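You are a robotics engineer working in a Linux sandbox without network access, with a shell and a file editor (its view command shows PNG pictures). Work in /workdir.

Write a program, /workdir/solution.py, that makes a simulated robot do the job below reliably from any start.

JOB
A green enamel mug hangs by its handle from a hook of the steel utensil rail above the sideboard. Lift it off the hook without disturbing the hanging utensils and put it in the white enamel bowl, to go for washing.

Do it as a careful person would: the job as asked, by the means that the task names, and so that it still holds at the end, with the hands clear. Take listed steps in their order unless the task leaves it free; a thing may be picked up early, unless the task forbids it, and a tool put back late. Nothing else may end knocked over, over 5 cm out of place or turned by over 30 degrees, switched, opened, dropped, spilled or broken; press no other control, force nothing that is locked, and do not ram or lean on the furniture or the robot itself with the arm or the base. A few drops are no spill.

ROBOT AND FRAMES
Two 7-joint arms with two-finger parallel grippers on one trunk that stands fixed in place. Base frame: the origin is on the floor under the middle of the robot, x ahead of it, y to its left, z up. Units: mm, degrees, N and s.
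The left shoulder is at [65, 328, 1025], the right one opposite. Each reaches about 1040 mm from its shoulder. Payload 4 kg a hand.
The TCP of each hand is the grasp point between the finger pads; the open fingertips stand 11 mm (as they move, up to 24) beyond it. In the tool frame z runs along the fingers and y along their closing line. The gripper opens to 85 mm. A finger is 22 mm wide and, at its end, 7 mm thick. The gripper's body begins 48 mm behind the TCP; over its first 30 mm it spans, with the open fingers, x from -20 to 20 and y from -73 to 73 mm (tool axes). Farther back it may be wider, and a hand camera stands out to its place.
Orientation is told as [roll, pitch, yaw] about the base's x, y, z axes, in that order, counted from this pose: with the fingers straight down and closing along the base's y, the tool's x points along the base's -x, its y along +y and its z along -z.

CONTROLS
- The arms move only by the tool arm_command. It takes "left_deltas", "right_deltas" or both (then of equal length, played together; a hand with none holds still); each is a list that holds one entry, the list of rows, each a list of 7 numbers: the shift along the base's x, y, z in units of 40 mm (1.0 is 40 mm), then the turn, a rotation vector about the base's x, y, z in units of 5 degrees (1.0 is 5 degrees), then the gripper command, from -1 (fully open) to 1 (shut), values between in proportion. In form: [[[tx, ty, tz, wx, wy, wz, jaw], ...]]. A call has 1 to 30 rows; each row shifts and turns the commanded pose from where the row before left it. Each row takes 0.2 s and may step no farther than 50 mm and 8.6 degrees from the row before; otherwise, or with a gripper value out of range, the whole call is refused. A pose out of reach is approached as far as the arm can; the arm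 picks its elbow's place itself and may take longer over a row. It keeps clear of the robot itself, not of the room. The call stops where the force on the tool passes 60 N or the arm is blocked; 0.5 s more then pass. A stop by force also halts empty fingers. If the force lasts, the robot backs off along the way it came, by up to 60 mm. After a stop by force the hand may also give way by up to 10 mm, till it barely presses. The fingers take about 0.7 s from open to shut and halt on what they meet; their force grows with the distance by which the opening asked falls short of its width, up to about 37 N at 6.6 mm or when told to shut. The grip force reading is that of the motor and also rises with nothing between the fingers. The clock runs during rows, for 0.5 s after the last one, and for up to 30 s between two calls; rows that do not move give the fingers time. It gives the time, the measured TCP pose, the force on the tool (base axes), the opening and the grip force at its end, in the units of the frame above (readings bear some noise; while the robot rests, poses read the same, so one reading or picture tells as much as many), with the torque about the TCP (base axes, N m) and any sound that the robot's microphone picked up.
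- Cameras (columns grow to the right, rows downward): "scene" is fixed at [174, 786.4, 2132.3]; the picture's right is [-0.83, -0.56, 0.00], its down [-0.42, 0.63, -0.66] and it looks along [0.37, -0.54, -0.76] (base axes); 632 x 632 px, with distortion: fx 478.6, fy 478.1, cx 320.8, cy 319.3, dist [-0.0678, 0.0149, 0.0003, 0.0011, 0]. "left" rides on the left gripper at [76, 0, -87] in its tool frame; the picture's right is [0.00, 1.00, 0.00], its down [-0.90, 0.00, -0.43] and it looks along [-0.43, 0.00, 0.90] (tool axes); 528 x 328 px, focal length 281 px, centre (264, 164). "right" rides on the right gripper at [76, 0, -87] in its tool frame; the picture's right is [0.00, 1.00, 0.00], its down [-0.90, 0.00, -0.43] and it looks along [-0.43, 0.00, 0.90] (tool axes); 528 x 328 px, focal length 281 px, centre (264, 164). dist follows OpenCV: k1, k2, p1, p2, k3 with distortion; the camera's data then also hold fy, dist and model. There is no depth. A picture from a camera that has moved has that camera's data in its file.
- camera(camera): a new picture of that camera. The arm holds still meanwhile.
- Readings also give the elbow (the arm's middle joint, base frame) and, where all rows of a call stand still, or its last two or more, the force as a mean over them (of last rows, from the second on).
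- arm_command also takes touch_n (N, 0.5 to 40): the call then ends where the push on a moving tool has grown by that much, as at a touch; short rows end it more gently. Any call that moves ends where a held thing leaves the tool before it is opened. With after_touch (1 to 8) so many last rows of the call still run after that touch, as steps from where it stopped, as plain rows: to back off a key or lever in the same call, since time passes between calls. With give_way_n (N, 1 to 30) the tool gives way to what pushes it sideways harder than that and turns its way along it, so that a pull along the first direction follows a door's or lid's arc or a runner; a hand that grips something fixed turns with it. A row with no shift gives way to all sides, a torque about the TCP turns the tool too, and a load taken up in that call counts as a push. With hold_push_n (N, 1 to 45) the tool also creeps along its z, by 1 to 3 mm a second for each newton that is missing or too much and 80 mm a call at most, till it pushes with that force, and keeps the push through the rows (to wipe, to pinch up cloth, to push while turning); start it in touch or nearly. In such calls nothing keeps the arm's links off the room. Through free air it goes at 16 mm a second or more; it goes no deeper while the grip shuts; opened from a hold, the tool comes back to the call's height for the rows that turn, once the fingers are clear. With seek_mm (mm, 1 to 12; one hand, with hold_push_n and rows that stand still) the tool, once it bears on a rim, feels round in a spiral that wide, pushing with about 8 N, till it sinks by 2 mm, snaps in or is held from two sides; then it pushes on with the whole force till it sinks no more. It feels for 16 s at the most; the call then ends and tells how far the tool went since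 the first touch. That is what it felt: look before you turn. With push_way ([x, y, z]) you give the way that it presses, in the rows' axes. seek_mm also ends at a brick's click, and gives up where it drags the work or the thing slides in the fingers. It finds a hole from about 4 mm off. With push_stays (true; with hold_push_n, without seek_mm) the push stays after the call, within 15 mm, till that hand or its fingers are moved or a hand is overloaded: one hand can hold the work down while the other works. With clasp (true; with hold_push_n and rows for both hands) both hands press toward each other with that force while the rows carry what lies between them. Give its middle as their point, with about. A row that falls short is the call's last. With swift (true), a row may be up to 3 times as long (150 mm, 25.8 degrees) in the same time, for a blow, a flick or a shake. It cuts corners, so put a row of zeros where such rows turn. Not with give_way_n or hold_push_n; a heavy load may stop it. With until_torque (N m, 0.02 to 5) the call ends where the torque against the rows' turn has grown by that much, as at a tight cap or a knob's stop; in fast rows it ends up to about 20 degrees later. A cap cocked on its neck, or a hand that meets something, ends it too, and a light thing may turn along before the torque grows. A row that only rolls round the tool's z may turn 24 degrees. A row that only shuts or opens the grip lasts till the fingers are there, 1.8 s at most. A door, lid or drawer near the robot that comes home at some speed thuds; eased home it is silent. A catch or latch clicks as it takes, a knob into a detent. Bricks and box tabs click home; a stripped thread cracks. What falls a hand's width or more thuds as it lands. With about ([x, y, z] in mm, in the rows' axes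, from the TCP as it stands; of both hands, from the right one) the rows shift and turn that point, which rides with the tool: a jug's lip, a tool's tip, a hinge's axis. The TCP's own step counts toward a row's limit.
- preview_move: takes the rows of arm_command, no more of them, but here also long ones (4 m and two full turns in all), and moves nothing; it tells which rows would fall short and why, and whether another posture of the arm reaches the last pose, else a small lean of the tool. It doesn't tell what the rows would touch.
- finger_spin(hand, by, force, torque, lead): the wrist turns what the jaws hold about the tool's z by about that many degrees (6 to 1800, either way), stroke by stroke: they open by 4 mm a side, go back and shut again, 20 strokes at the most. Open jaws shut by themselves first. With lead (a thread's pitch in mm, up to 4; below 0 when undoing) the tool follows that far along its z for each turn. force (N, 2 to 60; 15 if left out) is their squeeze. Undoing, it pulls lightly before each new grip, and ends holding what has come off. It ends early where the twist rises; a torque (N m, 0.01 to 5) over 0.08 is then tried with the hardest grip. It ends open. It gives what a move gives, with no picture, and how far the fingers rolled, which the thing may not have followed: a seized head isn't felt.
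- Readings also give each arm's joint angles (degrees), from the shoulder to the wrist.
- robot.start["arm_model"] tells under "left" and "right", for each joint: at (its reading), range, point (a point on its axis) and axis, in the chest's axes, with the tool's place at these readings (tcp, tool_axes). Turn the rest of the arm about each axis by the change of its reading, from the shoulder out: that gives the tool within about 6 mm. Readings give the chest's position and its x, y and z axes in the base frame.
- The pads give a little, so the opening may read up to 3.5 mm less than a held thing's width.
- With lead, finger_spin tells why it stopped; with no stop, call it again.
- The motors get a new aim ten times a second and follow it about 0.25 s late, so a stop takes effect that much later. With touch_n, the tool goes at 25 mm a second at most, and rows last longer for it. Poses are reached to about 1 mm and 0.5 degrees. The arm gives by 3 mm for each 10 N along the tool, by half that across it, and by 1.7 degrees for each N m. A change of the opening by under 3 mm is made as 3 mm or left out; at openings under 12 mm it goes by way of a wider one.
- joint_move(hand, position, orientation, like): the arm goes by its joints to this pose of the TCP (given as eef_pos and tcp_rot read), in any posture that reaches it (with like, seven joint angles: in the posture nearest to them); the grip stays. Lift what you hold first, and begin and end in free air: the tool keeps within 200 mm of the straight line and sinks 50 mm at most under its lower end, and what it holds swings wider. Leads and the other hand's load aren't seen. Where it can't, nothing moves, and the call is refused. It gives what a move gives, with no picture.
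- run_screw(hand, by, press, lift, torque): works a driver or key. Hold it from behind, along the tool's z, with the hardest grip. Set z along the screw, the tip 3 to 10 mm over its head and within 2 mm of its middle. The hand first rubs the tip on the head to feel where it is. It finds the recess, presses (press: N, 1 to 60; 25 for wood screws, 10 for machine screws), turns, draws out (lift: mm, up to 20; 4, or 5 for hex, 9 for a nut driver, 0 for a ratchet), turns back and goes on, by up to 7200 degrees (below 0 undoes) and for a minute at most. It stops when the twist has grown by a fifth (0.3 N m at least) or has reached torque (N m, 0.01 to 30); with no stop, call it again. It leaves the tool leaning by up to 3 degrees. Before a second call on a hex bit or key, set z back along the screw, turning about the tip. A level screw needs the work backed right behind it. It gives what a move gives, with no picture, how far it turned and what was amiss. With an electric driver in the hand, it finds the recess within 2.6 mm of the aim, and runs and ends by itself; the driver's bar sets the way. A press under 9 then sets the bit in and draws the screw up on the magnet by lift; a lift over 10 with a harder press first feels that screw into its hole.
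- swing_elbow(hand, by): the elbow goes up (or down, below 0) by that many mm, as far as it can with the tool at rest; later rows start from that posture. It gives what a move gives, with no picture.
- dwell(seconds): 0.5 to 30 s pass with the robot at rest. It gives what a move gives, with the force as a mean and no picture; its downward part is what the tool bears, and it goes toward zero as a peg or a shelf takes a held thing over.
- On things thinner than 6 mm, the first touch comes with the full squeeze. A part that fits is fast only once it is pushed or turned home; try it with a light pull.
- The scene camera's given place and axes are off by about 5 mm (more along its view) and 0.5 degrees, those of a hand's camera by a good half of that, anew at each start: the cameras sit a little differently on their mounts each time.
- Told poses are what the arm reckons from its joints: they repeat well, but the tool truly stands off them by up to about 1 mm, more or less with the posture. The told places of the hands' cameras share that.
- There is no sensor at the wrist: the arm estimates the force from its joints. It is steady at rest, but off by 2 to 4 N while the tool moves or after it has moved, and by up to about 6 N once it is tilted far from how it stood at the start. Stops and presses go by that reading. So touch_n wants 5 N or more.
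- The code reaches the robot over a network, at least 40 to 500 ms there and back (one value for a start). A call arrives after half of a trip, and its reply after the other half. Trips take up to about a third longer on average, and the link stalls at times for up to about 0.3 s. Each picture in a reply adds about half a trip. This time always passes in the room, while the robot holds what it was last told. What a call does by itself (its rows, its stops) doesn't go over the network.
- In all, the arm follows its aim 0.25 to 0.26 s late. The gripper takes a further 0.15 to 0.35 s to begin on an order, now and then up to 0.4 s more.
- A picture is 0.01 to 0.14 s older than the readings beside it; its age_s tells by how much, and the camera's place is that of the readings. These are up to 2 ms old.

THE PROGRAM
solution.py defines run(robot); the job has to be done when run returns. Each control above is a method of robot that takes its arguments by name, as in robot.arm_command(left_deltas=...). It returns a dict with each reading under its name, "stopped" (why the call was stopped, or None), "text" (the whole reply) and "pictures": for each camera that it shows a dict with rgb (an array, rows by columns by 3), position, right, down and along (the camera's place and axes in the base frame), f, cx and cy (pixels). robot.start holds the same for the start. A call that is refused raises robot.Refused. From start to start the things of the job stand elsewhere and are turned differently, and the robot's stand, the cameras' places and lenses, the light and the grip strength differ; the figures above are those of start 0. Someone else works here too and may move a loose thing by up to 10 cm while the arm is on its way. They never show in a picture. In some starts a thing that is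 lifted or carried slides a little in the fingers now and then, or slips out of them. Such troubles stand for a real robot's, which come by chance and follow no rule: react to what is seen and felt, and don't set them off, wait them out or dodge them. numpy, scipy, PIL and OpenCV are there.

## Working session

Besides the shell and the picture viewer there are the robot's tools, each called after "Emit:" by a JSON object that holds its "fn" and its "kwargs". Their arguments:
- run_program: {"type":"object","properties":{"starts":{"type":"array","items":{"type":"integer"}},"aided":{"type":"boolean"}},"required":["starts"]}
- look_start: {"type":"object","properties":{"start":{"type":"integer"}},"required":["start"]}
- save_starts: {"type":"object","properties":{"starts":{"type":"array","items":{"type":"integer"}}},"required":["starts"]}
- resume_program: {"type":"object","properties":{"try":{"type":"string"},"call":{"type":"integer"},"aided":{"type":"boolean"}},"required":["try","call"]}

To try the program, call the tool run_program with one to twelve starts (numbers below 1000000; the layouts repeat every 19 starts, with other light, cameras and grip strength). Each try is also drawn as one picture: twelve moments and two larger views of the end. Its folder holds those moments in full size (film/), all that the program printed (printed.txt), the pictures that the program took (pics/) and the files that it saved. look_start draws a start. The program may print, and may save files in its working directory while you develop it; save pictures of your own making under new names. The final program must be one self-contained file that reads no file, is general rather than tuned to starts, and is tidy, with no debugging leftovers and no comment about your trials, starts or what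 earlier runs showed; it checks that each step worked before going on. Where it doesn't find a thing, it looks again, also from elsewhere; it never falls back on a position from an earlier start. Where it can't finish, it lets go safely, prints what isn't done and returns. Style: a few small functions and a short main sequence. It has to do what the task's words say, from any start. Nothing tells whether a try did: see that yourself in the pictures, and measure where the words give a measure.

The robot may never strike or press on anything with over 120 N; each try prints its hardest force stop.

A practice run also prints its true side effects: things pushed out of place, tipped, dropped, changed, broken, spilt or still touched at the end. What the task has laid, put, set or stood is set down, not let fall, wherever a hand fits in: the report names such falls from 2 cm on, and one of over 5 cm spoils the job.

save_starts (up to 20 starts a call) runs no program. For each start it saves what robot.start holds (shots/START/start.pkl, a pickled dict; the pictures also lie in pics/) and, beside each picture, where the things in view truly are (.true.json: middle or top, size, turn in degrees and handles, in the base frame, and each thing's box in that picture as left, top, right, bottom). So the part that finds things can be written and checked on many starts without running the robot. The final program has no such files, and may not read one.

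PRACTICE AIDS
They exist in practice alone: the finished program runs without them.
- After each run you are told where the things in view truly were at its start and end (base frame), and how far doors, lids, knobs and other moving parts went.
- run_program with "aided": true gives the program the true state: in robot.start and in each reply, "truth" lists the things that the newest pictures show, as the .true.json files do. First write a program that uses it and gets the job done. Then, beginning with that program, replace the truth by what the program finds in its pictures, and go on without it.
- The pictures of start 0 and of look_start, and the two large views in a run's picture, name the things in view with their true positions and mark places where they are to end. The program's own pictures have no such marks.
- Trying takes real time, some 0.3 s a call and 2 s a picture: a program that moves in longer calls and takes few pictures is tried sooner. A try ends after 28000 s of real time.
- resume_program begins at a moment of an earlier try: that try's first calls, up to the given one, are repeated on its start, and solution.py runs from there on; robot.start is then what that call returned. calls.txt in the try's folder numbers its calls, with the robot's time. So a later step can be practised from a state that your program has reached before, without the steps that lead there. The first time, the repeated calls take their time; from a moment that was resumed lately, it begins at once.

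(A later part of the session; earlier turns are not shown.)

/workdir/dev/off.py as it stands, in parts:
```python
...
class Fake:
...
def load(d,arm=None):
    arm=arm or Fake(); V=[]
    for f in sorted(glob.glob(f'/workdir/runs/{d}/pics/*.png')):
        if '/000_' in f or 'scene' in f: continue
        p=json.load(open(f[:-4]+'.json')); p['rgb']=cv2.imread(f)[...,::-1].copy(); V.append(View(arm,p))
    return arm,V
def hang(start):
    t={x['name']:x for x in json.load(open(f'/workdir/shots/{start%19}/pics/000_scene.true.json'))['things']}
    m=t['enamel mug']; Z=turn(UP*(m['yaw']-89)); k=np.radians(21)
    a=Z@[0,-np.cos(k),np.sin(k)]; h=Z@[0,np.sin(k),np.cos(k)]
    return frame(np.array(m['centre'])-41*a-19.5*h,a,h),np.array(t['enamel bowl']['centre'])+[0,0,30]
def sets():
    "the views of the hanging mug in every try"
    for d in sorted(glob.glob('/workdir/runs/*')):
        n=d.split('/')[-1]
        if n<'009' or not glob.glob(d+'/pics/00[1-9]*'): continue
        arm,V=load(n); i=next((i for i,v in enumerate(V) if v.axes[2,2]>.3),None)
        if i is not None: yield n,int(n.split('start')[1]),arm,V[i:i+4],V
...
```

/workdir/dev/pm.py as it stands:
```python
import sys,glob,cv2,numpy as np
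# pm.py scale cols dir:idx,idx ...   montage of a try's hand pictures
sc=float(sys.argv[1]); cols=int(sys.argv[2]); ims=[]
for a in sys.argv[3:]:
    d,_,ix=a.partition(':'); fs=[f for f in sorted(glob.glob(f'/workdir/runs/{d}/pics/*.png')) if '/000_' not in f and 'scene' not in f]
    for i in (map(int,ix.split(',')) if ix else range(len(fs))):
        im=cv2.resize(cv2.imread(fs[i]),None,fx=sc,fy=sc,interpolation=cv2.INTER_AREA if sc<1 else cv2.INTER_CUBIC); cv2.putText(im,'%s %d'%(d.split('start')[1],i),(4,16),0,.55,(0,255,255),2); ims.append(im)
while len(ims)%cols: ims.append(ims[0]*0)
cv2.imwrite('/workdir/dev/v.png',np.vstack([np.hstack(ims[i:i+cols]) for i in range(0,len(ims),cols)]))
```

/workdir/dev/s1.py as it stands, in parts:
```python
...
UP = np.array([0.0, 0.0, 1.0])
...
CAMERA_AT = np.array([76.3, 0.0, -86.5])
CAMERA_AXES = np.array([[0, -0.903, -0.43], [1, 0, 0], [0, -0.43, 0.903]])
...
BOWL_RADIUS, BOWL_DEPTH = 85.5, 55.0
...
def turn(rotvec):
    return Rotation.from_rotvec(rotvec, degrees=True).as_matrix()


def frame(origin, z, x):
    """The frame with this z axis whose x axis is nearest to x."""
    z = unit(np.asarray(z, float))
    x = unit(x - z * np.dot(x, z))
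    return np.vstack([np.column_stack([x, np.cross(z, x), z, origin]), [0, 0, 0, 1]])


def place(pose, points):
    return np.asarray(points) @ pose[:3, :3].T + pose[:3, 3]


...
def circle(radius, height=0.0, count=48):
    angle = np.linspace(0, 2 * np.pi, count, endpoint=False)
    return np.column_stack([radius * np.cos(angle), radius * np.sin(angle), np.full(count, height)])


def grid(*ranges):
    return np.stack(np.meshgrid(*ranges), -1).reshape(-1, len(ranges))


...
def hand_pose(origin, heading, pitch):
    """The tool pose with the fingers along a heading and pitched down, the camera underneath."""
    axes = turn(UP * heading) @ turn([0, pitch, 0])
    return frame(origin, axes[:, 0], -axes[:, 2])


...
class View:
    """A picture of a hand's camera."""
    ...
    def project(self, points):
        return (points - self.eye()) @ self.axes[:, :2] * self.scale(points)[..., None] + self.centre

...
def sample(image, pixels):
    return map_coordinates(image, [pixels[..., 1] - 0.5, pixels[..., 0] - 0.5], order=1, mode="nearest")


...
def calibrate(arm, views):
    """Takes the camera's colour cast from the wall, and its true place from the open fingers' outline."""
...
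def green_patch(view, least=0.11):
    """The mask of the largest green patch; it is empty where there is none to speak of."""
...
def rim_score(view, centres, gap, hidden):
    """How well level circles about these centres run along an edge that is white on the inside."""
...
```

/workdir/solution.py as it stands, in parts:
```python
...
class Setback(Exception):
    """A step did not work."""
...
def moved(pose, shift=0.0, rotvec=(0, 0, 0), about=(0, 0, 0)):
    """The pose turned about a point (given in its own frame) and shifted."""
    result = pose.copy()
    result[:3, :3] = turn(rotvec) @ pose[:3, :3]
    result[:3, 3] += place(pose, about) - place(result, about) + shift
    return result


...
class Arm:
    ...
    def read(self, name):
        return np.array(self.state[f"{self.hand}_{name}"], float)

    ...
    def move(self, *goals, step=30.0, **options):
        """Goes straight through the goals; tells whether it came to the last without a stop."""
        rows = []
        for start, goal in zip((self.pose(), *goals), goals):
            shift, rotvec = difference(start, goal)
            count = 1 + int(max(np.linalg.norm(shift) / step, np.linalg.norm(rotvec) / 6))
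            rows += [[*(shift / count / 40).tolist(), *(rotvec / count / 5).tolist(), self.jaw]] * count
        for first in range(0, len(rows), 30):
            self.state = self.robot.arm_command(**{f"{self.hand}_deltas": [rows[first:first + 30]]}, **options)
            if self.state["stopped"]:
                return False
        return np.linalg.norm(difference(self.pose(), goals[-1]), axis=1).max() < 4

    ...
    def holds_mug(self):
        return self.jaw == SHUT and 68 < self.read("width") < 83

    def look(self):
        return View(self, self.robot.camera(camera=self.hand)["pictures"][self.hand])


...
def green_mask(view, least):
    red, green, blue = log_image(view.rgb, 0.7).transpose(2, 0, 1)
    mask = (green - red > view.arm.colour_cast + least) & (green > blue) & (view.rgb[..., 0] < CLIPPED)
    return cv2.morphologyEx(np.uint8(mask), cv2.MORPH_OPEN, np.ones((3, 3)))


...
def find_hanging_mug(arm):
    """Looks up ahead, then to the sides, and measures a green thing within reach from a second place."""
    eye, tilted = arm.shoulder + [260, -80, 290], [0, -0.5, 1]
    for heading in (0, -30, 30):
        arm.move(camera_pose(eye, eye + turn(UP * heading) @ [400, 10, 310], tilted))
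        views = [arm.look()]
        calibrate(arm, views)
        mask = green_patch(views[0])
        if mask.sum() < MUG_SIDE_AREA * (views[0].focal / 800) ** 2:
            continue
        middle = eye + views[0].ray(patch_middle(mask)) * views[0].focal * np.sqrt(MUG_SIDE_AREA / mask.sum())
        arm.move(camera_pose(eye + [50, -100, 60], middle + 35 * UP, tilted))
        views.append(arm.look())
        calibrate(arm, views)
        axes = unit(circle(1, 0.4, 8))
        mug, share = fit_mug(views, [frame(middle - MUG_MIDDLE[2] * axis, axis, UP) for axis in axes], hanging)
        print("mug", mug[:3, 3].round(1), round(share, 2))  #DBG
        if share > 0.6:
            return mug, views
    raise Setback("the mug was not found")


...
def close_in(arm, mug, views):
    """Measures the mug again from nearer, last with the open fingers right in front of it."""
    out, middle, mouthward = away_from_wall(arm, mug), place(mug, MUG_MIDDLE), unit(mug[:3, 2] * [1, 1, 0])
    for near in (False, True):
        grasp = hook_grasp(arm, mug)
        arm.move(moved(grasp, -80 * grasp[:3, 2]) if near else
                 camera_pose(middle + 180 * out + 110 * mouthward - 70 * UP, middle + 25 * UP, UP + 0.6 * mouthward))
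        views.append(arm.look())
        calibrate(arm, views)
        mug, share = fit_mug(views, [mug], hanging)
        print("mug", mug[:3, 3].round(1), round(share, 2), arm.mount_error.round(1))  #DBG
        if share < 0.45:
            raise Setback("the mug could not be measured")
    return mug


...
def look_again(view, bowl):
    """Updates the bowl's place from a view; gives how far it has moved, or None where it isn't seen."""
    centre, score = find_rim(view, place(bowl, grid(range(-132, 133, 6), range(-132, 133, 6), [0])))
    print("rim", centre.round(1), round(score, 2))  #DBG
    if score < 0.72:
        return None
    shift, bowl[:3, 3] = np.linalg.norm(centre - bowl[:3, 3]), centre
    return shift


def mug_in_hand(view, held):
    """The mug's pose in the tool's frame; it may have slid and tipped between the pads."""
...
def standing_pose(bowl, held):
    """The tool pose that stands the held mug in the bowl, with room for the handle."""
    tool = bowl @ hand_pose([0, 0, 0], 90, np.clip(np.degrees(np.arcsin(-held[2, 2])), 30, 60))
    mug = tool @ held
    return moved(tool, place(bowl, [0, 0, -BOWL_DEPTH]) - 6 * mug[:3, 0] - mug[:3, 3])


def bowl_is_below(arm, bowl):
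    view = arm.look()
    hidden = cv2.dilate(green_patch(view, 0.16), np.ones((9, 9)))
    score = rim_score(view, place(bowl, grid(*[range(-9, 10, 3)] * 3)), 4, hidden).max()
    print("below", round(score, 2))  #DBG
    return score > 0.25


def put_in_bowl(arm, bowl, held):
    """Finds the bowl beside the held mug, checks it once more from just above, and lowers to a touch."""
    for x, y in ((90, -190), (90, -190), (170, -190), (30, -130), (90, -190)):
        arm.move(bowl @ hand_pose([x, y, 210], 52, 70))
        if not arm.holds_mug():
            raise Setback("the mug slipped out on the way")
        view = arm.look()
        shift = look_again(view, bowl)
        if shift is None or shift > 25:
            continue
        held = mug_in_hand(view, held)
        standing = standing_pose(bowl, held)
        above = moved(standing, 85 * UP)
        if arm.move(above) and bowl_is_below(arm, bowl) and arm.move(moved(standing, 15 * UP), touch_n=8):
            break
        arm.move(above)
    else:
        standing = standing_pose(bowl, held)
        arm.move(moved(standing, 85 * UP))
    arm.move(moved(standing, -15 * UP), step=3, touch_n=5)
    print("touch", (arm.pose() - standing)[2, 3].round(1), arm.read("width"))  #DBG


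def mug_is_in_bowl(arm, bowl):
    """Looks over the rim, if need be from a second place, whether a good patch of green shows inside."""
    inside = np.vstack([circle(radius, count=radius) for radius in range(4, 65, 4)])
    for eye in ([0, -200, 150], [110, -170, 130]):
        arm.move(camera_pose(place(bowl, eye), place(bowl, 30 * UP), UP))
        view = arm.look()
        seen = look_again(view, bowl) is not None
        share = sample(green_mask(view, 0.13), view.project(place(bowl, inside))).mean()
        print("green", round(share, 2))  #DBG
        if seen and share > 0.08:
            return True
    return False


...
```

Emit:
{"fn": "run_program", "kwargs": {"starts": [110,102,103,104,105,106]}}

```text
start 110: the program ran to its end; ended at 68 s after 27 calls; force stops 0; side effects: none; picture: runs/012_start110/film.png
truly, at the start (base frame, mm): enamel mug middle [709.0, -516.0, 1558.0], turned 44.0 degrees; enamel bowl middle [537.0, -250.0, 886.0], turned 47.0 degrees; rechargeable cell middle [278.0, -487.0, 871.0], turned -55.0 degrees; sprung minus contact middle [370.0, -582.0, 893.0], slid to -0.0 (shut 0.0, open 4.0); lantern charger middle [580.0, -438.0, 870.0], turned -135.0 degrees; lantern middle [643.0, -148.0, 971.0], turned -135.0 degrees; lantern switch middle [596.0, -127.0, 900.0], turned to -9.0 degrees (shut -9.0, open 9.0); cell charger middle [403.0, -615.0, 878.0], turned -135.0 degrees; hibiscus drawer middle [787.0, -324.0, 1164.0], slid to 0.0 (shut 0.0, open 117.0); mace drawer middle [787.0, -324.0, 1064.0], slid to 0.0 (shut 0.0, open 117.0); match drawer middle [387.0, -462.0, 721.0], slid to 0.0 (shut 0.0, open 281.0); cardamom drawer middle [787.0, -324.0, 1264.0], slid to 0.0 (shut 0.0, open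 117.0); lantern charger cord middle [694.0, -529.0, 888.0]
truly, at the end (base frame, mm): enamel mug middle [531.0, -245.0, 900.0], turned 93.0 degrees; enamel bowl middle [535.0, -253.0, 886.0], turned 47.0 degrees; lantern charger middle [580.0, -438.0, 870.0], turned -135.0 degrees; lantern middle [643.0, -148.0, 971.0], turned -135.0 degrees; lantern switch middle [596.0, -127.0, 900.0], turned to -9.0 degrees (shut -9.0, open 9.0); mace drawer middle [787.0, -324.0, 1064.0], slid to 0.0 (shut 0.0, open 117.0); hibiscus drawer middle [787.0, -324.0, 1164.0], slid to 0.0 (shut 0.0, open 117.0); cell charger middle [403.0, -615.0, 878.0], turned -135.0 degrees; match drawer middle [387.0, -462.0, 721.0], slid to 0.0 (shut 0.0, open 281.0); cardamom drawer middle [787.0, -324.0, 1264.0], slid to 0.0 (shut 0.0, open 117.0); cell charger cord middle [533.0, -689.0, 888.0]; garlic drawer middle [882.0, -228.0, 1064.0], slid to 0.0 (shut 0.0, open 117.0); lemon grass drawer middle [882.0, -228.0, 1164.0], slid to 0.0 (shut 0.0, open 117.0); bulb drawer middle [707.0, -142.0, 721.0], slid to 0.0 (shut 0.0, open 281.0); selim pod drawer middle [787.0, -324.0, 1364.0], slid to 0.0 (shut 0.0, open 117.0)
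truly, parts that move: sprung minus contact slides from 0 (shut) to 4 (open) mm: -0 at the start, -0 to -0 on the way, -0 at the end; lantern switch turns from -9 (shut) to 9 (open) degrees: -9 at the start, -9 to -9 on the way, -9 at the end; hibiscus drawer slides from 0 (shut) to 117 (open) mm: 0 at the start, 0 to 0 on the way, 0 at the end; mace drawer slides from 0 (shut) to 117 (open) mm: 0 at the start, 0 to 0 on the way, 0 at the end; match drawer slides from 0 (shut) to 281 (open) mm: 0 at the start, 0 to 0 on the way, 0 at the end; cardamom drawer slides from 0 (shut) to 117 (open) mm: 0 at the start, 0 to 0 on the way, 0 at the end; selim pod drawer slides from 0 (shut) to 117 (open) mm: 0 at the start, 0 to 0 on the way, 0 at the end; coriander drawer slides from 0 (shut) to 117 (open) mm: 0 at the start, 0 to 0 on the way, 0 at the end
bowl left [847.7 494.5 832.9] 0.41
bowl right [ 530.6 -246.6  915.6] 0.84
mug [ 730.4 -494.1 1523.3] 0.7
mug [ 730.9 -493.3 1525.5] 0.6 [-2.9  5.6 -1.9]
mug [ 730.3 -493.  1525.2] 0.59 [-2.9  5.6 -1.9]
rim [ 530.7 -258.   926.7] 0.89
held [-0.7  0.1 -0. ] 34.0 0.48
below 0.55
touch -12.7 78.8
rim [ 534.2 -253.2  917.4] 0.82
green 0.29
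Done: the mug is in the bowl.

start 102: the program ran to its end; ended at 43 s after 25 calls; force stops 0; side effects: none; picture: runs/012_start102/film.png
truly, at the start (base frame, mm): enamel mug middle [716.0, -313.0, 1558.0], turned 89.0 degrees; enamel bowl middle [376.0, -309.0, 886.0], turned 21.0 degrees; basil drawer middle [635.0, 283.0, 1164.0], slid to 0.0 (shut 0.0, open 117.0); vanilla drawer middle [635.0, 283.0, 1064.0], slid to 0.0 (shut 0.0, open 117.0); sesame drawer middle [635.0, 418.0, 1164.0], slid to 0.0 (shut 0.0, open 117.0); tamarind drawer middle [635.0, 418.0, 1064.0], slid to 0.0 (shut 0.0, open 117.0); dried shrimp drawer middle [635.0, 283.0, 1264.0], slid to 0.0 (shut 0.0, open 117.0); locust bean drawer middle [635.0, 418.0, 1264.0], slid to 0.0 (shut 0.0, open 117.0); lantern middle [410.0, -100.0, 971.0], turned -90.0 degrees; lantern switch middle [361.0, -118.0, 900.0], turned to -9.0 degrees (shut -9.0, open 9.0); mint drawer middle [635.0, 148.0, 1164.0], slid to 0.0 (shut 0.0, open 117.0); allspice drawer middle [635.0, 148.0, 1064.0], slid to 0.0 (shut 0.0, open 117.0); lantern charger middle [570.0, -350.0, 870.0], turned -90.0 degrees; hibiscus drawer middle [635.0, -122.0, 1164.0], slid to 0.0 (shut 0.0, open 117.0); mustard seed drawer middle [635.0, 553.0, 1164.0], slid to 0.0 (shut 0.0, open 117.0); mace drawer middle [635.0, -122.0, 1064.0], slid to 0.0 (shut 0.0, open 117.0)
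truly, at the end (base frame, mm): enamel mug middle [364.0, -298.0, 900.0], turned 139.0 degrees; enamel bowl middle [373.0, -307.0, 886.0], turned 22.0 degrees; rechargeable cell middle [391.0, -598.0, 871.0], turned -10.0 degrees; lantern charger middle [570.0, -350.0, 870.0], turned -90.0 degrees; basil drawer middle [635.0, 283.0, 1164.0], slid to 0.0 (shut 0.0, open 117.0); vanilla drawer middle [635.0, 283.0, 1064.0], slid to 0.0 (shut 0.0, open 117.0); sesame drawer middle [635.0, 418.0, 1164.0], slid to 0.0 (shut 0.0, open 117.0); tamarind drawer middle [635.0, 418.0, 1064.0], slid to 0.0 (shut 0.0, open 117.0); sprung minus contact middle [524.0, -600.0, 893.0], slid to -0.0 (shut 0.0, open 4.0); dried shrimp drawer middle [635.0, 283.0, 1264.0], slid to 0.0 (shut 0.0, open 117.0); locust bean drawer middle [635.0, 418.0, 1264.0], slid to 0.0 (shut 0.0, open 117.0); lantern switch middle [361.0, -118.0, 900.0], turned to -9.0 degrees (shut -9.0, open 9.0); lantern middle [410.0, -100.0, 971.0], turned -90.0 degrees; mint drawer middle [635.0, 148.0, 1164.0], slid to 0.0 (shut 0.0, open 117.0); allspice drawer middle [635.0, 148.0, 1064.0], slid to 0.0 (shut 0.0, open 117.0); cell charger middle [570.0, -600.0, 878.0], turned -90.0 degrees
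truly, parts that move: basil drawer slides from 0 (shut) to 117 (open) mm: 0 at the start, 0 to 0 on the way, 0 at the end; vanilla drawer slides from 0 (shut) to 117 (open) mm: 0 at the start, 0 to 0 on the way, 0 at the end; sesame drawer slides from 0 (shut) to 117 (open) mm: 0 at the start, 0 to 0 on the way, 0 at the end; tamarind drawer slides from 0 (shut) to 117 (open) mm: 0 at the start, 0 to 0 on the way, 0 at the end; dried shrimp drawer slides from 0 (shut) to 117 (open) mm: 0 at the start, 0 to 0 on the way, 0 at the end; locust bean drawer slides from 0 (shut) to 117 (open) mm: 0 at the start, 0 to 0 on the way, 0 at the end; lantern switch turns from -9 (shut) to 9 (open) degrees: -9 at the start, -9 to -9 on the way, -9 at the end; mint drawer slides from 0 (shut) to 117 (open) mm: 0 at the start, 0 to 0 on the way, 0 at the end
bowl left [524.1 621.1 981.5] 0.37
bowl right [ 375.  -307.1  920.8] 0.97
mug [ 713.6 -281.9 1527.5] 0.8
mug [ 713.9 -281.1 1528.6] 0.68 [ 0.7  1.1 -2.6]
mug [ 714.8 -281.3 1528.1] 0.58 [ 0.7  1.1 -2.4]
rim [ 373.4 -307.1  916.6] 0.97
held [ 4.   1.6 -2.2] 34.4 0.53
below 0.34
touch -2.7 77.5
rim [ 373.1 -306.2  918.4] 0.74
green 0.26
Done: the mug is in the bowl.

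start 103: the program ran to its end; ended at 47 s after 25 calls; force stops 0; side effects: none; picture: runs/012_start103/film.png
truly, at the start (base frame, mm): enamel mug middle [666.0, -263.0, 1558.0], turned 89.0 degrees; enamel bowl middle [345.0, -274.0, 886.0], turned -4.0 degrees; basil drawer middle [585.0, 333.0, 1164.0], slid to 0.0 (shut 0.0, open 117.0); vanilla drawer middle [585.0, 333.0, 1064.0], slid to 0.0 (shut 0.0, open 117.0); dried shrimp drawer middle [585.0, 333.0, 1264.0], slid to 0.0 (shut 0.0, open 117.0); sesame drawer middle [585.0, 468.0, 1164.0], slid to 0.0 (shut 0.0, open 117.0); mint drawer middle [585.0, 198.0, 1164.0], slid to 0.0 (shut 0.0, open 117.0); tamarind drawer middle [585.0, 468.0, 1064.0], slid to 0.0 (shut 0.0, open 117.0); allspice drawer middle [585.0, 198.0, 1064.0], slid to 0.0 (shut 0.0, open 117.0); locust bean drawer middle [585.0, 468.0, 1264.0], slid to 0.0 (shut 0.0, open 117.0); stock cube drawer middle [585.0, 198.0, 1264.0], slid to 0.0 (shut 0.0, open 117.0); lantern charger middle [520.0, -300.0, 870.0], turned -90.0 degrees; chilli drawer middle [585.0, 333.0, 1364.0], slid to 0.0 (shut 0.0, open 117.0); sprung minus contact middle [474.0, -550.0, 893.0], slid to -0.0 (shut 0.0, open 4.0); rechargeable cell middle [341.0, -548.0, 871.0], turned -10.0 degrees; hibiscus drawer middle [585.0, -72.0, 1164.0], slid to 0.0 (shut 0.0, open 117.0)
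truly, at the end (base frame, mm): enamel mug middle [337.0, -270.0, 900.0], turned 141.0 degrees; enamel bowl middle [345.0, -274.0, 886.0], turned -4.0 degrees; basil drawer middle [585.0, 333.0, 1164.0], slid to 0.0 (shut 0.0, open 117.0); vanilla drawer middle [585.0, 333.0, 1064.0], slid to 0.0 (shut 0.0, open 117.0); rechargeable cell middle [341.0, -548.0, 871.0], turned -10.0 degrees; dried shrimp drawer middle [585.0, 333.0, 1264.0], slid to 0.0 (shut 0.0, open 117.0); sesame drawer middle [585.0, 468.0, 1164.0], slid to 0.0 (shut 0.0, open 117.0); mint drawer middle [585.0, 198.0, 1164.0], slid to 0.0 (shut 0.0, open 117.0); tamarind drawer middle [585.0, 468.0, 1064.0], slid to 0.0 (shut 0.0, open 117.0); lantern charger middle [520.0, -300.0, 870.0], turned -90.0 degrees; allspice drawer middle [585.0, 198.0, 1064.0], slid to 0.0 (shut 0.0, open 117.0); sprung minus contact middle [474.0, -550.0, 893.0], slid to -0.0 (shut 0.0, open 4.0); locust bean drawer middle [585.0, 468.0, 1264.0], slid to 0.0 (shut 0.0, open 117.0); stock cube drawer middle [585.0, 198.0, 1264.0], slid to 0.0 (shut 0.0, open 117.0); cell charger middle [520.0, -550.0, 878.0], turned -90.0 degrees; chilli drawer middle [585.0, 333.0, 1364.0], slid to 0.0 (shut 0.0, open 117.0)
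truly, parts that move: basil drawer slides from 0 (shut) to 117 (open) mm: 0 at the start, 0 to 0 on the way, 0 at the end; vanilla drawer slides from 0 (shut) to 117 (open) mm: 0 at the start, 0 to 0 on the way, 0 at the end; dried shrimp drawer slides from 0 (shut) to 117 (open) mm: 0 at the start, 0 to 0 on the way, 0 at the end; sesame drawer slides from 0 (shut) to 117 (open) mm: 0 at the start, 0 to 0 on the way, 0 at the end; mint drawer slides from 0 (shut) to 117 (open) mm: 0 at the start, 0 to 0 on the way, 0 at the end; tamarind drawer slides from 0 (shut) to 117 (open) mm: 0 at the start, 0 to 0 on the way, 0 at the end; allspice drawer slides from 0 (shut) to 117 (open) mm: 0 at the start, 0 to 0 on the way, 0 at the end; locust bean drawer slides from 0 (shut) to 117 (open) mm: 0 at the start, 0 to 0 on the way, 0 at the end
bowl left [625.9 751.9 880.9] 0.51
bowl right [ 344.3 -275.5  912.1] 1.0
mug [ 664.8 -233.5 1523. ] 0.83
mug [ 666.3 -231.5 1525.6] 0.8 [ 0.9  0.9 -1.7]
mug [ 665.3 -231.1 1526.3] 0.78 [ 0.9  0.9 -1.7]
rim [ 347.3 -283.8  921.7] 0.97
held [ 1.8  1.8 -3. ] 31.9 0.5
below 0.3
touch -1.4 77.7
rim [ 346.5 -275.1  915.7] 0.74
green 0.27
Done: the mug is in the bowl.

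start 104: the program ran to its end; ended at 39 s after 25 calls; force stops 0; side effects: none; picture: runs/012_start104/film.png
truly, at the start (base frame, mm): enamel mug middle [666.0, -363.0, 1558.0], turned 89.0 degrees; enamel bowl middle [336.0, -308.0, 886.0], turned 172.0 degrees; sesame drawer middle [585.0, 368.0, 1164.0], slid to 0.0 (shut 0.0, open 117.0); tamarind drawer middle [585.0, 368.0, 1064.0], slid to 0.0 (shut 0.0, open 117.0); basil drawer middle [585.0, 232.0, 1164.0], slid to 0.0 (shut 0.0, open 117.0); vanilla drawer middle [585.0, 232.0, 1064.0], slid to 0.0 (shut 0.0, open 117.0); locust bean drawer middle [585.0, 368.0, 1264.0], slid to 0.0 (shut 0.0, open 117.0); lantern middle [360.0, -150.0, 971.0], turned -90.0 degrees; hibiscus drawer middle [585.0, -173.0, 1164.0], slid to 0.0 (shut 0.0, open 117.0); dried shrimp drawer middle [585.0, 232.0, 1264.0], slid to 0.0 (shut 0.0, open 117.0); mustard seed drawer middle [585.0, 503.0, 1164.0], slid to 0.0 (shut 0.0, open 117.0); mace drawer middle [585.0, -173.0, 1064.0], slid to 0.0 (shut 0.0, open 117.0); moringa drawer middle [585.0, 503.0, 1064.0], slid to 0.0 (shut 0.0, open 117.0); lantern switch middle [311.0, -168.0, 900.0], turned to -9.0 degrees (shut -9.0, open 9.0); cardamom drawer middle [585.0, -173.0, 1264.0], slid to 0.0 (shut 0.0, open 117.0); melon seed drawer middle [585.0, 503.0, 1264.0], slid to 0.0 (shut 0.0, open 117.0)
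truly, at the end (base frame, mm): enamel mug middle [328.0, -298.0, 900.0], turned 136.0 degrees; enamel bowl middle [336.0, -308.0, 886.0], turned 172.0 degrees; sesame drawer middle [585.0, 368.0, 1164.0], slid to 0.0 (shut 0.0, open 117.0); tamarind drawer middle [585.0, 368.0, 1064.0], slid to 0.0 (shut 0.0, open 117.0); basil drawer middle [585.0, 232.0, 1164.0], slid to 0.0 (shut 0.0, open 117.0); vanilla drawer middle [585.0, 232.0, 1064.0], slid to 0.0 (shut 0.0, open 117.0); lantern charger middle [520.0, -400.0, 870.0], turned -90.0 degrees; locust bean drawer middle [585.0, 368.0, 1264.0], slid to 0.0 (shut 0.0, open 117.0); lantern middle [360.0, -150.0, 971.0], turned -90.0 degrees; lantern switch middle [311.0, -168.0, 900.0], turned to -9.0 degrees (shut -9.0, open 9.0); dried shrimp drawer middle [585.0, 232.0, 1264.0], slid to 0.0 (shut 0.0, open 117.0); mustard seed drawer middle [585.0, 503.0, 1164.0], slid to 0.0 (shut 0.0, open 117.0); moringa drawer middle [585.0, 503.0, 1064.0], slid to 0.0 (shut 0.0, open 117.0); melon seed drawer middle [585.0, 503.0, 1264.0], slid to 0.0 (shut 0.0, open 117.0); rechargeable cell middle [341.0, -648.0, 871.0], turned -10.0 degrees; paprika drawer middle [585.0, 368.0, 1364.0], slid to 0.0 (shut 0.0, open 117.0)
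truly, parts that move: sesame drawer slides from 0 (shut) to 117 (open) mm: 0 at the start, 0 to 0 on the way, 0 at the end; tamarind drawer slides from 0 (shut) to 117 (open) mm: 0 at the start, 0 to 0 on the way, 0 at the end; basil drawer slides from 0 (shut) to 117 (open) mm: 0 at the start, 0 to 0 on the way, 0 at the end; vanilla drawer slides from 0 (shut) to 117 (open) mm: 0 at the start, 0 to 0 on the way, 0 at the end; locust bean drawer slides from 0 (shut) to 117 (open) mm: 0 at the start, 0 to 0 on the way, 0 at the end; hibiscus drawer slides from 0 (shut) to 117 (open) mm: 0 at the start, 0 to 0 on the way, 0 at the end; dried shrimp drawer slides from 0 (shut) to 117 (open) mm: 0 at the start, 0 to 0 on the way, 0 at the end; mustard seed drawer slides from 0 (shut) to 117 (open) mm: 0 at the start, 0 to 0 on the way, 0 at the end
bowl left [426.7 798.1 717.8] 0.41
bowl right [ 334.1 -308.5  911.4] 1.0
mug [ 664.8 -331.  1524.8] 0.92
mug [ 666.  -331.6 1528.3] 0.74 [ 0.5  4.6 -0.9]
mug [ 665.2 -331.4 1528.2] 0.67 [ 0.5  4.6 -0.9]
rim [ 337.4 -307.   916.5] 0.94
held [-0.4 -0.3 -1.1] 34.2 0.59
below 0.33
touch -1.4 78.3
rim [ 337.7 -308.5  917.7] 0.73
green 0.25
Done: the mug is in the bowl.

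start 105: the program ran to its end; ended at 47 s after 24 calls; force stops 0; side effects: none; picture: runs/012_start105/film.png
truly, at the start (base frame, mm): enamel mug middle [666.0, 337.0, 1558.0], turned 89.0 degrees; enamel bowl middle [316.0, 304.0, 886.0], turned 170.0 degrees; hibiscus drawer middle [585.0, 528.0, 1164.0], slid to 0.0 (shut 0.0, open 117.0); lantern middle [360.0, 550.0, 971.0], turned -90.0 degrees; mace drawer middle [585.0, 528.0, 1064.0], slid to 0.0 (shut 0.0, open 117.0); lantern charger middle [520.0, 300.0, 870.0], turned -90.0 degrees; lantern switch middle [311.0, 532.0, 900.0], turned to -9.0 degrees (shut -9.0, open 9.0); cardamom drawer middle [585.0, 528.0, 1264.0], slid to 0.0 (shut 0.0, open 117.0); dispenser bottle middle [612.0, -610.0, 1114.0], turned -115.0 degrees; lantern charger plug middle [708.0, 320.0, 1000.0], turned -90.0 degrees; lantern charger wall switch middle [707.0, 254.0, 999.0], turned to 9.0 degrees (shut -9.0, open 9.0); selim pod drawer middle [585.0, 528.0, 1364.0], slid to 0.0 (shut 0.0, open 117.0); lantern charger cord middle [664.0, 317.0, 888.0]; sprung minus contact middle [474.0, 50.0, 893.0], slid to -0.0 (shut 0.0, open 4.0); rechargeable cell middle [341.0, 52.0, 871.0], turned -10.0 degrees; lemon grass drawer middle [585.0, 663.0, 1164.0], slid to 0.0 (shut 0.0, open 117.0)
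truly, at the end (base frame, mm): enamel mug middle [305.0, 311.0, 900.0], turned 142.0 degrees; enamel bowl middle [315.0, 305.0, 886.0], turned 170.0 degrees; lantern charger middle [520.0, 300.0, 870.0], turned -90.0 degrees; cell charger middle [520.0, 50.0, 878.0], turned -90.0 degrees; match drawer middle [400.0, 147.0, 721.0], slid to 0.0 (shut 0.0, open 281.0); dispenser bottle middle [612.0, -610.0, 1114.0], turned -115.0 degrees; lantern switch middle [311.0, 532.0, 900.0], turned to -9.0 degrees (shut -9.0, open 9.0); lantern middle [360.0, 550.0, 971.0], turned -90.0 degrees; lantern charger cord middle [664.0, 317.0, 888.0]; lantern charger wall switch middle [707.0, 254.0, 999.0], turned to 9.0 degrees (shut -9.0, open 9.0); lantern charger plug middle [708.0, 320.0, 1000.0], turned -90.0 degrees; cell charger cord middle [664.0, 89.0, 888.0]; cell charger plug middle [708.0, 100.0, 1000.0], turned -90.0 degrees; mace drawer middle [585.0, 528.0, 1064.0], slid to 0.0 (shut 0.0, open 117.0); hibiscus drawer middle [585.0, 528.0, 1164.0], slid to 0.0 (shut 0.0, open 117.0); cell charger wall switch middle [707.0, 34.0, 999.0], turned to 9.0 degrees (shut -9.0, open 9.0)
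truly, parts that move: hibiscus drawer slides from 0 (shut) to 117 (open) mm: 0 at the start, 0 to 0 on the way, 0 at the end; mace drawer slides from 0 (shut) to 117 (open) mm: 0 at the start, 0 to 0 on the way, 0 at the end; lantern switch turns from -9 (shut) to 9 (open) degrees: -9 at the start, -9 to -9 on the way, -9 at the end; cardamom drawer slides from 0 (shut) to 117 (open) mm: 0 at the start, 0 to 0 on the way, 0 at the end; lantern charger wall switch turns from -9 (shut) to 9 (open) degrees: 9 at the start, 9 to 9 on the way, 9 at the end; selim pod drawer slides from 0 (shut) to 117 (open) mm: 0 at the start, 0 to 0 on the way, 0 at the end; sprung minus contact slides from 0 (shut) to 4 (open) mm: -0 at the start, -0 to -0 on the way, -0 at the end; lemon grass drawer slides from 0 (shut) to 117 (open) mm: 0 at the start, 0 to 0 on the way, 0 at the end
bowl left [315.2 301.5 917.1] 1.0
mug [ 665.7  365.2 1525.7] 0.94
mug [ 665.1  365.7 1526.5] 0.77 [ 0.  -0.4  3.4]
mug [ 665.5  366.2 1526.7] 0.69 [ 0.  -0.4  3.4]
rim [314.6 304.4 915.3] 0.95
held [ 1.1  0.7 -3.4] 35.1 0.62
below 0.56
touch 6.7 77.5
rim [314.6 304.5 917.1] 0.74
green 0.35
Done: the mug is in the bowl.

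start 106: the program ran to its end; ended at 52 s after 26 calls; force stops 0; side effects: none; picture: runs/012_start106/film.png
truly, at the start (base frame, mm): enamel mug middle [716.0, 337.0, 1558.0], turned 89.0 degrees; enamel bowl middle [368.0, 254.0, 886.0], turned 7.0 degrees; lantern middle [410.0, 550.0, 971.0], turned -90.0 degrees; lantern switch middle [361.0, 532.0, 900.0], turned to -9.0 degrees (shut -9.0, open 9.0); hibiscus drawer middle [635.0, 528.0, 1164.0], slid to 0.0 (shut 0.0, open 117.0); mace drawer middle [635.0, 528.0, 1064.0], slid to 0.0 (shut 0.0, open 117.0); lantern charger middle [570.0, 300.0, 870.0], turned -90.0 degrees; cardamom drawer middle [635.0, 528.0, 1264.0], slid to 0.0 (shut 0.0, open 117.0); sprung minus contact middle [524.0, 50.0, 893.0], slid to -0.0 (shut 0.0, open 4.0); rechargeable cell middle [391.0, 52.0, 871.0], turned -10.0 degrees; cell charger middle [570.0, 50.0, 878.0], turned -90.0 degrees; lantern charger plug middle [758.0, 320.0, 1000.0], turned -90.0 degrees; selim pod drawer middle [635.0, 528.0, 1364.0], slid to 0.0 (shut 0.0, open 117.0); lantern charger cord middle [714.0, 317.0, 888.0]; lemon grass drawer middle [635.0, 663.0, 1164.0], slid to 0.0 (shut 0.0, open 117.0); garlic drawer middle [635.0, 663.0, 1064.0], slid to 0.0 (shut 0.0, open 117.0)
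truly, at the end (base frame, mm): enamel mug middle [358.0, 260.0, 900.0], turned 141.0 degrees; enamel bowl middle [368.0, 254.0, 886.0], turned 7.0 degrees; rechargeable cell middle [391.0, 52.0, 871.0], turned -10.0 degrees; sprung minus contact middle [524.0, 50.0, 893.0], slid to -0.0 (shut 0.0, open 4.0); cell charger middle [570.0, 50.0, 878.0], turned -90.0 degrees; lantern charger middle [570.0, 300.0, 870.0], turned -90.0 degrees; match drawer middle [450.0, 147.0, 721.0], slid to 0.0 (shut 0.0, open 281.0); cell charger cord middle [714.0, 89.0, 888.0]; lantern switch middle [361.0, 532.0, 900.0], turned to -9.0 degrees (shut -9.0, open 9.0); cell charger plug middle [758.0, 100.0, 1000.0], turned -90.0 degrees; lantern middle [410.0, 550.0, 971.0], turned -90.0 degrees; cell charger wall switch middle [757.0, 34.0, 999.0], turned to 9.0 degrees (shut -9.0, open 9.0); lantern charger wall switch middle [757.0, 254.0, 999.0], turned to 9.0 degrees (shut -9.0, open 9.0); lantern charger cord middle [714.0, 317.0, 888.0]; lantern charger plug middle [758.0, 320.0, 1000.0], turned -90.0 degrees; dispenser bottle middle [662.0, -610.0, 1114.0], turned -115.0 degrees
truly, parts that move: lantern switch turns from -9 (shut) to 9 (open) degrees: -9 at the start, -9 to -9 on the way, -9 at the end; hibiscus drawer slides from 0 (shut) to 117 (open) mm: 0 at the start, 0 to 0 on the way, 0 at the end; mace drawer slides from 0 (shut) to 117 (open) mm: 0 at the start, 0 to 0 on the way, 0 at the end; cardamom drawer slides from 0 (shut) to 117 (open) mm: 0 at the start, 0 to 0 on the way, 0 at the end; sprung minus contact slides from 0 (shut) to 4 (open) mm: -0 at the start, -0 to -0 on the way, -0 at the end; selim pod drawer slides from 0 (shut) to 117 (open) mm: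 0 at the start, 0 to 0 on the way, 0 at the end; lemon grass drawer slides from 0 (shut) to 117 (open) mm: 0 at the start, 0 to 0 on the way, 0 at the end; garlic drawer slides from 0 (shut) to 117 (open) mm: 0 at the start, 0 to 0 on the way, 0 at the end
bowl left [366.2 254.5 923.7] 0.97
mug [ 716.4  367.1 1527.7] 0.94
mug [ 715.   367.1 1528.4] 0.78 [0.7 1.7 2.2]
mug [ 715.3  367.6 1528.3] 0.75 [0.7 1.7 2.2]
rim [368.6 254.4 918. ] 0.99
held [ 0.9  0.4 -1.3] 33.3 0.47
below 0.52
touch -0.8 77.7
rim [368.8 253.2 918.3] 0.82
green 0.44
Done: the mug is in the bowl.
```

```bash
cd /workdir; python dev/pm.py 0.7 4 012_start110:0,1,6,7,8 012_start102:6,7,8 012_start103:6,7,8 012_start105:0,5,6,7 012_start104:8; cat runs/012_start105/calls.txt | tr '\n' ';'; ls runs/012_start105
```

```text
1 0.2 s camera;2 5.6 s arm_command;3 6.0 s camera;4 8.1 s arm_command;5 8.5 s camera;6 11.5 s arm_command;7 12.0 s camera;8 14.2 s arm_command;9 14.6 s camera;10 16.1 s arm_command;11 19.7 s arm_command;12 22.1 s arm_command;13 25.9 s arm_command;14 27.6 s arm_command;15 31.9 s arm_command;16 32.2 s camera;17 35.3 s arm_command;18 35.7 s camera;19 39.5 s arm_command;20 41.4 s arm_command;21 43.3 s arm_command;22 44.7 s arm_command;23 46.4 s arm_command;24 46.8 s camera;calls.txt
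film
film.png
pics
printed.txt
solution.py
```

View /workdir/dev/v.png

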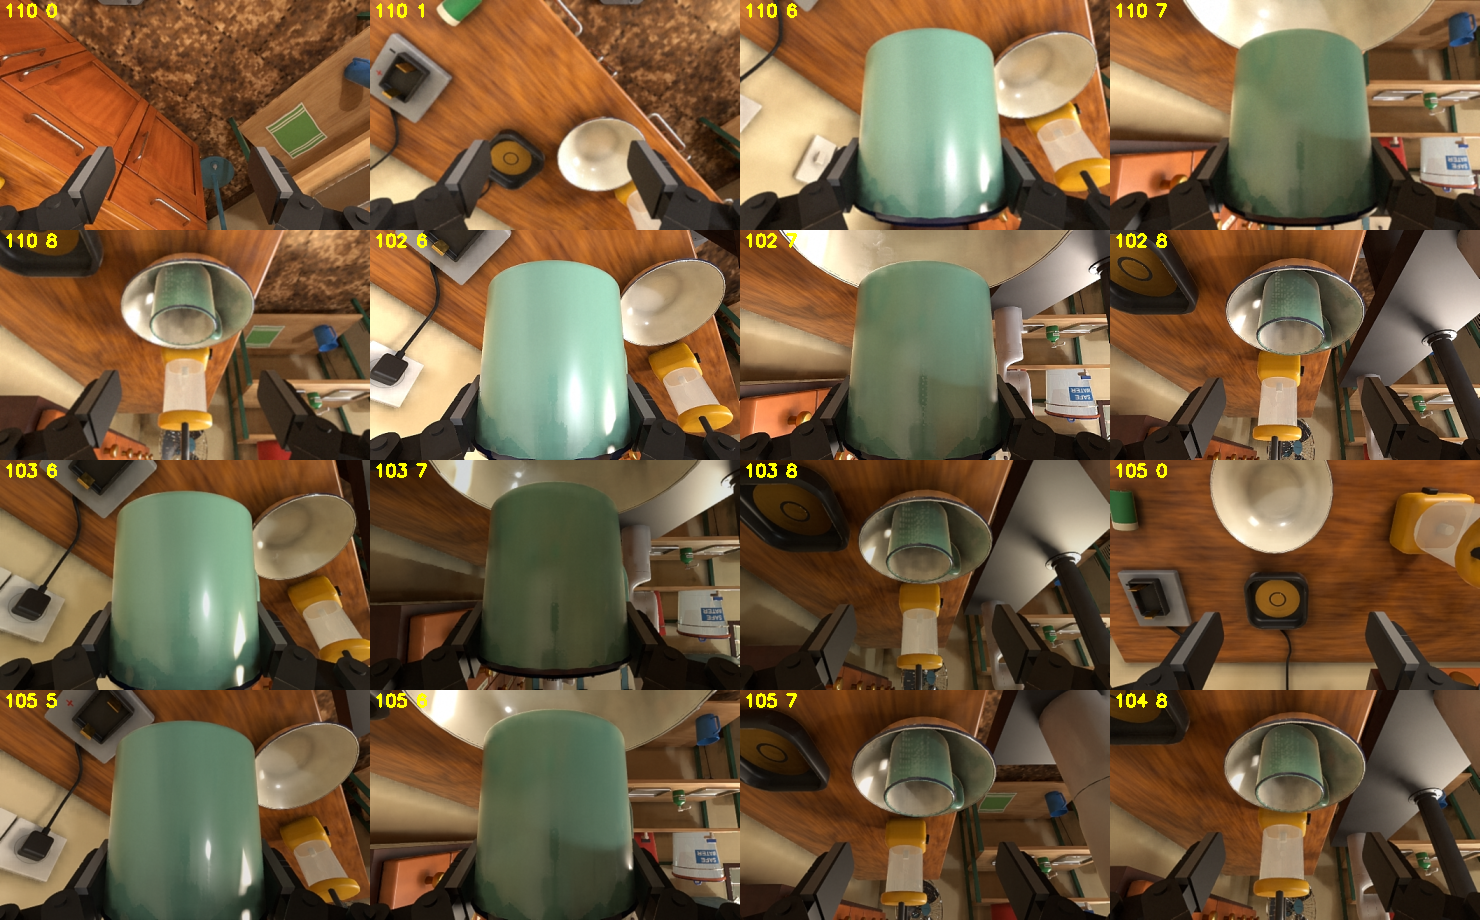

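```bash
cd /workdir; cat > dev/t12.py <<'EOF'
from off import *
# below-score with the bowl assumed elsewhere; empty-bowl green share
for n,st,arm,H,V in sets():
    if n<'011' or len(V)<8: continue
    calibrate(arm,H); mug,b=hang(st); bowl=frame(b,UP,turn(UP*(-45 if st%19 in(15,18) else 0))[:,0])
    i=V.index(H[-1])+1
    if i+2>=len(V): continue
    side,below,last=V[i:i+3]
    hidden=cv2.dilate(green_patch(below,0.16),np.ones((9,9)))
    sc=lambda d: rim_score(below,place(bowl,grid(*[range(-9,10,3)]*3)+d),4,hidden).max()
    inside=np.vstack([circle(r,count=r) for r in range(4,65,4)])
    print(n,'true %.2f'%sc(np.zeros(3)),*['r%d '%r+' '.join('%.2f'%sc(d) for d in circle(r,count=8)) for r in (40,80)],'| empty green %.2f'%sample(green_mask(side,0.13),side.project(place(bowl,inside))).mean())
EOF
cd dev; python t12.py
```

```text
011_start100 true 0.43 r40 0.15 0.27 0.33 0.17 0.16 0.14 0.29 0.19 r80 0.04 0.08 0.13 0.22 0.12 0.07 0.09 0.24 | empty green 0.00
011_start101 true 0.61 r40 0.15 0.29 0.41 0.21 0.19 0.18 0.36 0.22 r80 0.04 0.09 0.14 0.13 0.12 0.13 0.09 0.22 | empty green 0.01
012_start102 true 0.36 r40 0.16 0.13 0.30 0.14 0.05 0.05 0.21 0.15 r80 0.06 0.06 0.10 0.45 0.11 0.08 0.03 0.10 | empty green 0.00
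012_start103 true 0.31 r40 0.08 0.09 0.25 0.29 0.16 0.05 0.21 0.16 r80 0.02 0.10 0.10 0.49 0.12 0.09 0.08 0.16 | empty green 0.00
012_start104 true 0.32 r40 0.10 0.05 0.28 0.11 0.08 0.06 0.18 0.13 r80 0.00 0.06 0.10 0.19 0.07 0.08 0.04 0.08 | empty green 0.00
012_start105 true 0.57 r40 0.15 0.12 0.32 0.12 0.14 0.10 0.27 0.16 r80 0.01 0.04 0.12 0.20 0.08 0.14 0.08 0.15 | empty green 0.00
012_start106 true 0.53 r40 0.19 0.22 0.31 0.17 0.14 0.17 0.30 0.19 r80 0.05 0.13 0.13 0.21 0.12 0.14 0.08 0.17 | empty green 0.00
012_start110 true 0.55 r40 0.09 0.08 0.33 0.05 0.18 0.20 0.32 0.13 r80 0.03 0.05 0.17 0.10 0.10 0.14 0.09 0.15 | empty green 0.00
```

```bash
cd /workdir/dev; cat > t13.py <<'EOF'
from off import *
arm,V=load('012_start105'); calibrate(arm,V[1:5]); v=V[5]
hid=cv2.dilate(green_patch(v,0.16),np.ones((9,9))); hid[205:]=1
cam=frame(CAMERA_AT,CAMERA_AXES[:,2],CAMERA_AXES[:,0])
def view_at(T):
    C=T@cam; return View(Fake(),dict(rgb=v.rgb,position=C[:3,3],right=C[:3,0],down=C[:3,1],along=C[:3,2],f=v.focal,cx=264,cy=164))
def vis(T):
    w=view_at(T); p=w.project(circle(BOWL_RADIUS)); ok=((p>3)&(p<w.size-3)).all(1)&(sample(hid,p)==0); return ok.mean()
print('side',vis(hand_pose([90,-190,210],52,70)),'below',vis(hand_pose([0,0,94],90,35)))
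for pitch in (50,60,70,80,90):
    for z in (105,130,160):
        print(pitch,z,' '.join('%d:%.2f'%(y,vis(hand_pose([0,y,z],90,pitch))) for y in (-40,-20,0,20,40,60,80)))
EOF
python t13.py
```

```text
side 0.7708333333333334 below 0.2916666666666667
50 105 -40:0.40 -20:0.35 0:0.29 20:0.25 40:0.19 60:0.17 80:0.17
50 130 -40:0.31 -20:0.25 0:0.21 20:0.17 40:0.21 60:0.21 80:0.19
50 160 -40:0.21 -20:0.21 0:0.17 20:0.17 40:0.21 60:0.19 80:0.00
60 105 -40:0.48 -20:0.40 0:0.31 20:0.25 40:0.25 60:0.19 80:0.17
60 130 -40:0.40 -20:0.31 0:0.25 20:0.21 40:0.21 60:0.17 80:0.17
60 160 -40:0.27 -20:0.23 0:0.21 20:0.17 40:0.17 60:0.17 80:0.23
70 105 -40:0.56 -20:0.46 0:0.38 20:0.31 40:0.27 60:0.21 80:0.17
70 130 -40:0.52 -20:0.40 0:0.31 20:0.25 40:0.19 60:0.21 80:0.17
70 160 -40:0.33 -20:0.29 0:0.23 20:0.19 40:0.21 60:0.17 80:0.17
80 105 -40:0.25 -20:0.58 0:0.44 20:0.38 40:0.29 60:0.27 80:0.21
80 130 -40:0.08 -20:0.54 0:0.40 20:0.29 40:0.25 60:0.19 80:0.19
80 160 -40:0.10 -20:0.33 0:0.25 20:0.23 40:0.21 60:0.17 80:0.15
90 105 -40:0.15 -20:0.25 0:0.58 20:0.44 40:0.35 60:0.27 80:0.23
90 130 -40:0.00 -20:0.08 0:0.48 20:0.40 40:0.33 60:0.27 80:0.23
90 160 -40:0.00 -20:0.00 0:0.27 20:0.31 40:0.25 60:0.23 80:0.19
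```

```bash
cd /workdir; python - <<'EOF'
s=open('solution.py').read()
a=s.index('def bowl_is_below'); b=s.index('def mug_is_in_bowl')
s=s[:a]+'''def carry(arm, *goals, **options):
    arrived = arm.move(*goals, **options)
    if not arm.holds_mug():
        raise Setback("the mug slipped out of the fingers")
    return arrived


def lower_into_bowl(arm, bowl, held):
    """Finds the bowl again from beside it and from just above, and brings the mug near its bottom."""
    for beside in ([90, -190, 210], [170, -190, 210], [30, -130, 250], [90, -190, 210]):
        carry(arm, bowl @ hand_pose(beside, 52, 70))
        if look_again(arm.look(), bowl) is None:
            continue
        carry(arm, bowl @ hand_pose([0, -40, 120], 90, 70))
        view = arm.look()
        shift, held = look_again(view, bowl), mug_in_hand(view, held)
        if shift is None or shift > 30:
            continue
        standing = standing_pose(bowl, held)
        above = moved(standing, 85 * UP)
        if carry(arm, above) and carry(arm, moved(standing, 15 * UP), touch_n=8):
            return
        carry(arm, above)
    carry(arm, moved(standing_pose(bowl, held), 85 * UP))


def set_down(arm, bowl):
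    """Goes down till the mug bears on something."""
    pose = arm.pose()
    arm.move(moved(pose, UP * (bowl[2, 3] - 25 - pose[2, 3])), step=3, touch_n=8)
    print("touch", (arm.pose() - pose)[2, 3].round(1) + 15, arm.read("width"), arm.read("force"), arm.state["stopped"])  #DBG


'''+s[b:]
s=s.replace('''                put_in_bowl(arm, bowl, held)
''','''                lower_into_bowl(arm, bowl, held)
                set_down(arm, bowl)
''')
s=s.replace("if score < 0.72:","if score < 0.6:")
s=s.replace("([0, -200, 150], [110, -170, 130])","([0, -190, 165], [110, -170, 150])")
s=s.replace('''            if self.state["stopped"]:
''','''            open("log.txt", "a").write(self.state["text"] + "\\n=====\\n")  #DBG
            if self.state["stopped"]:
''')
s=s.replace("if share > 0.6:","if share > 0.5:").replace("if share < 0.45:","if share < 0.4:")
open('solution.py','w').write(s)
EOF
```

```text
(no output)
```

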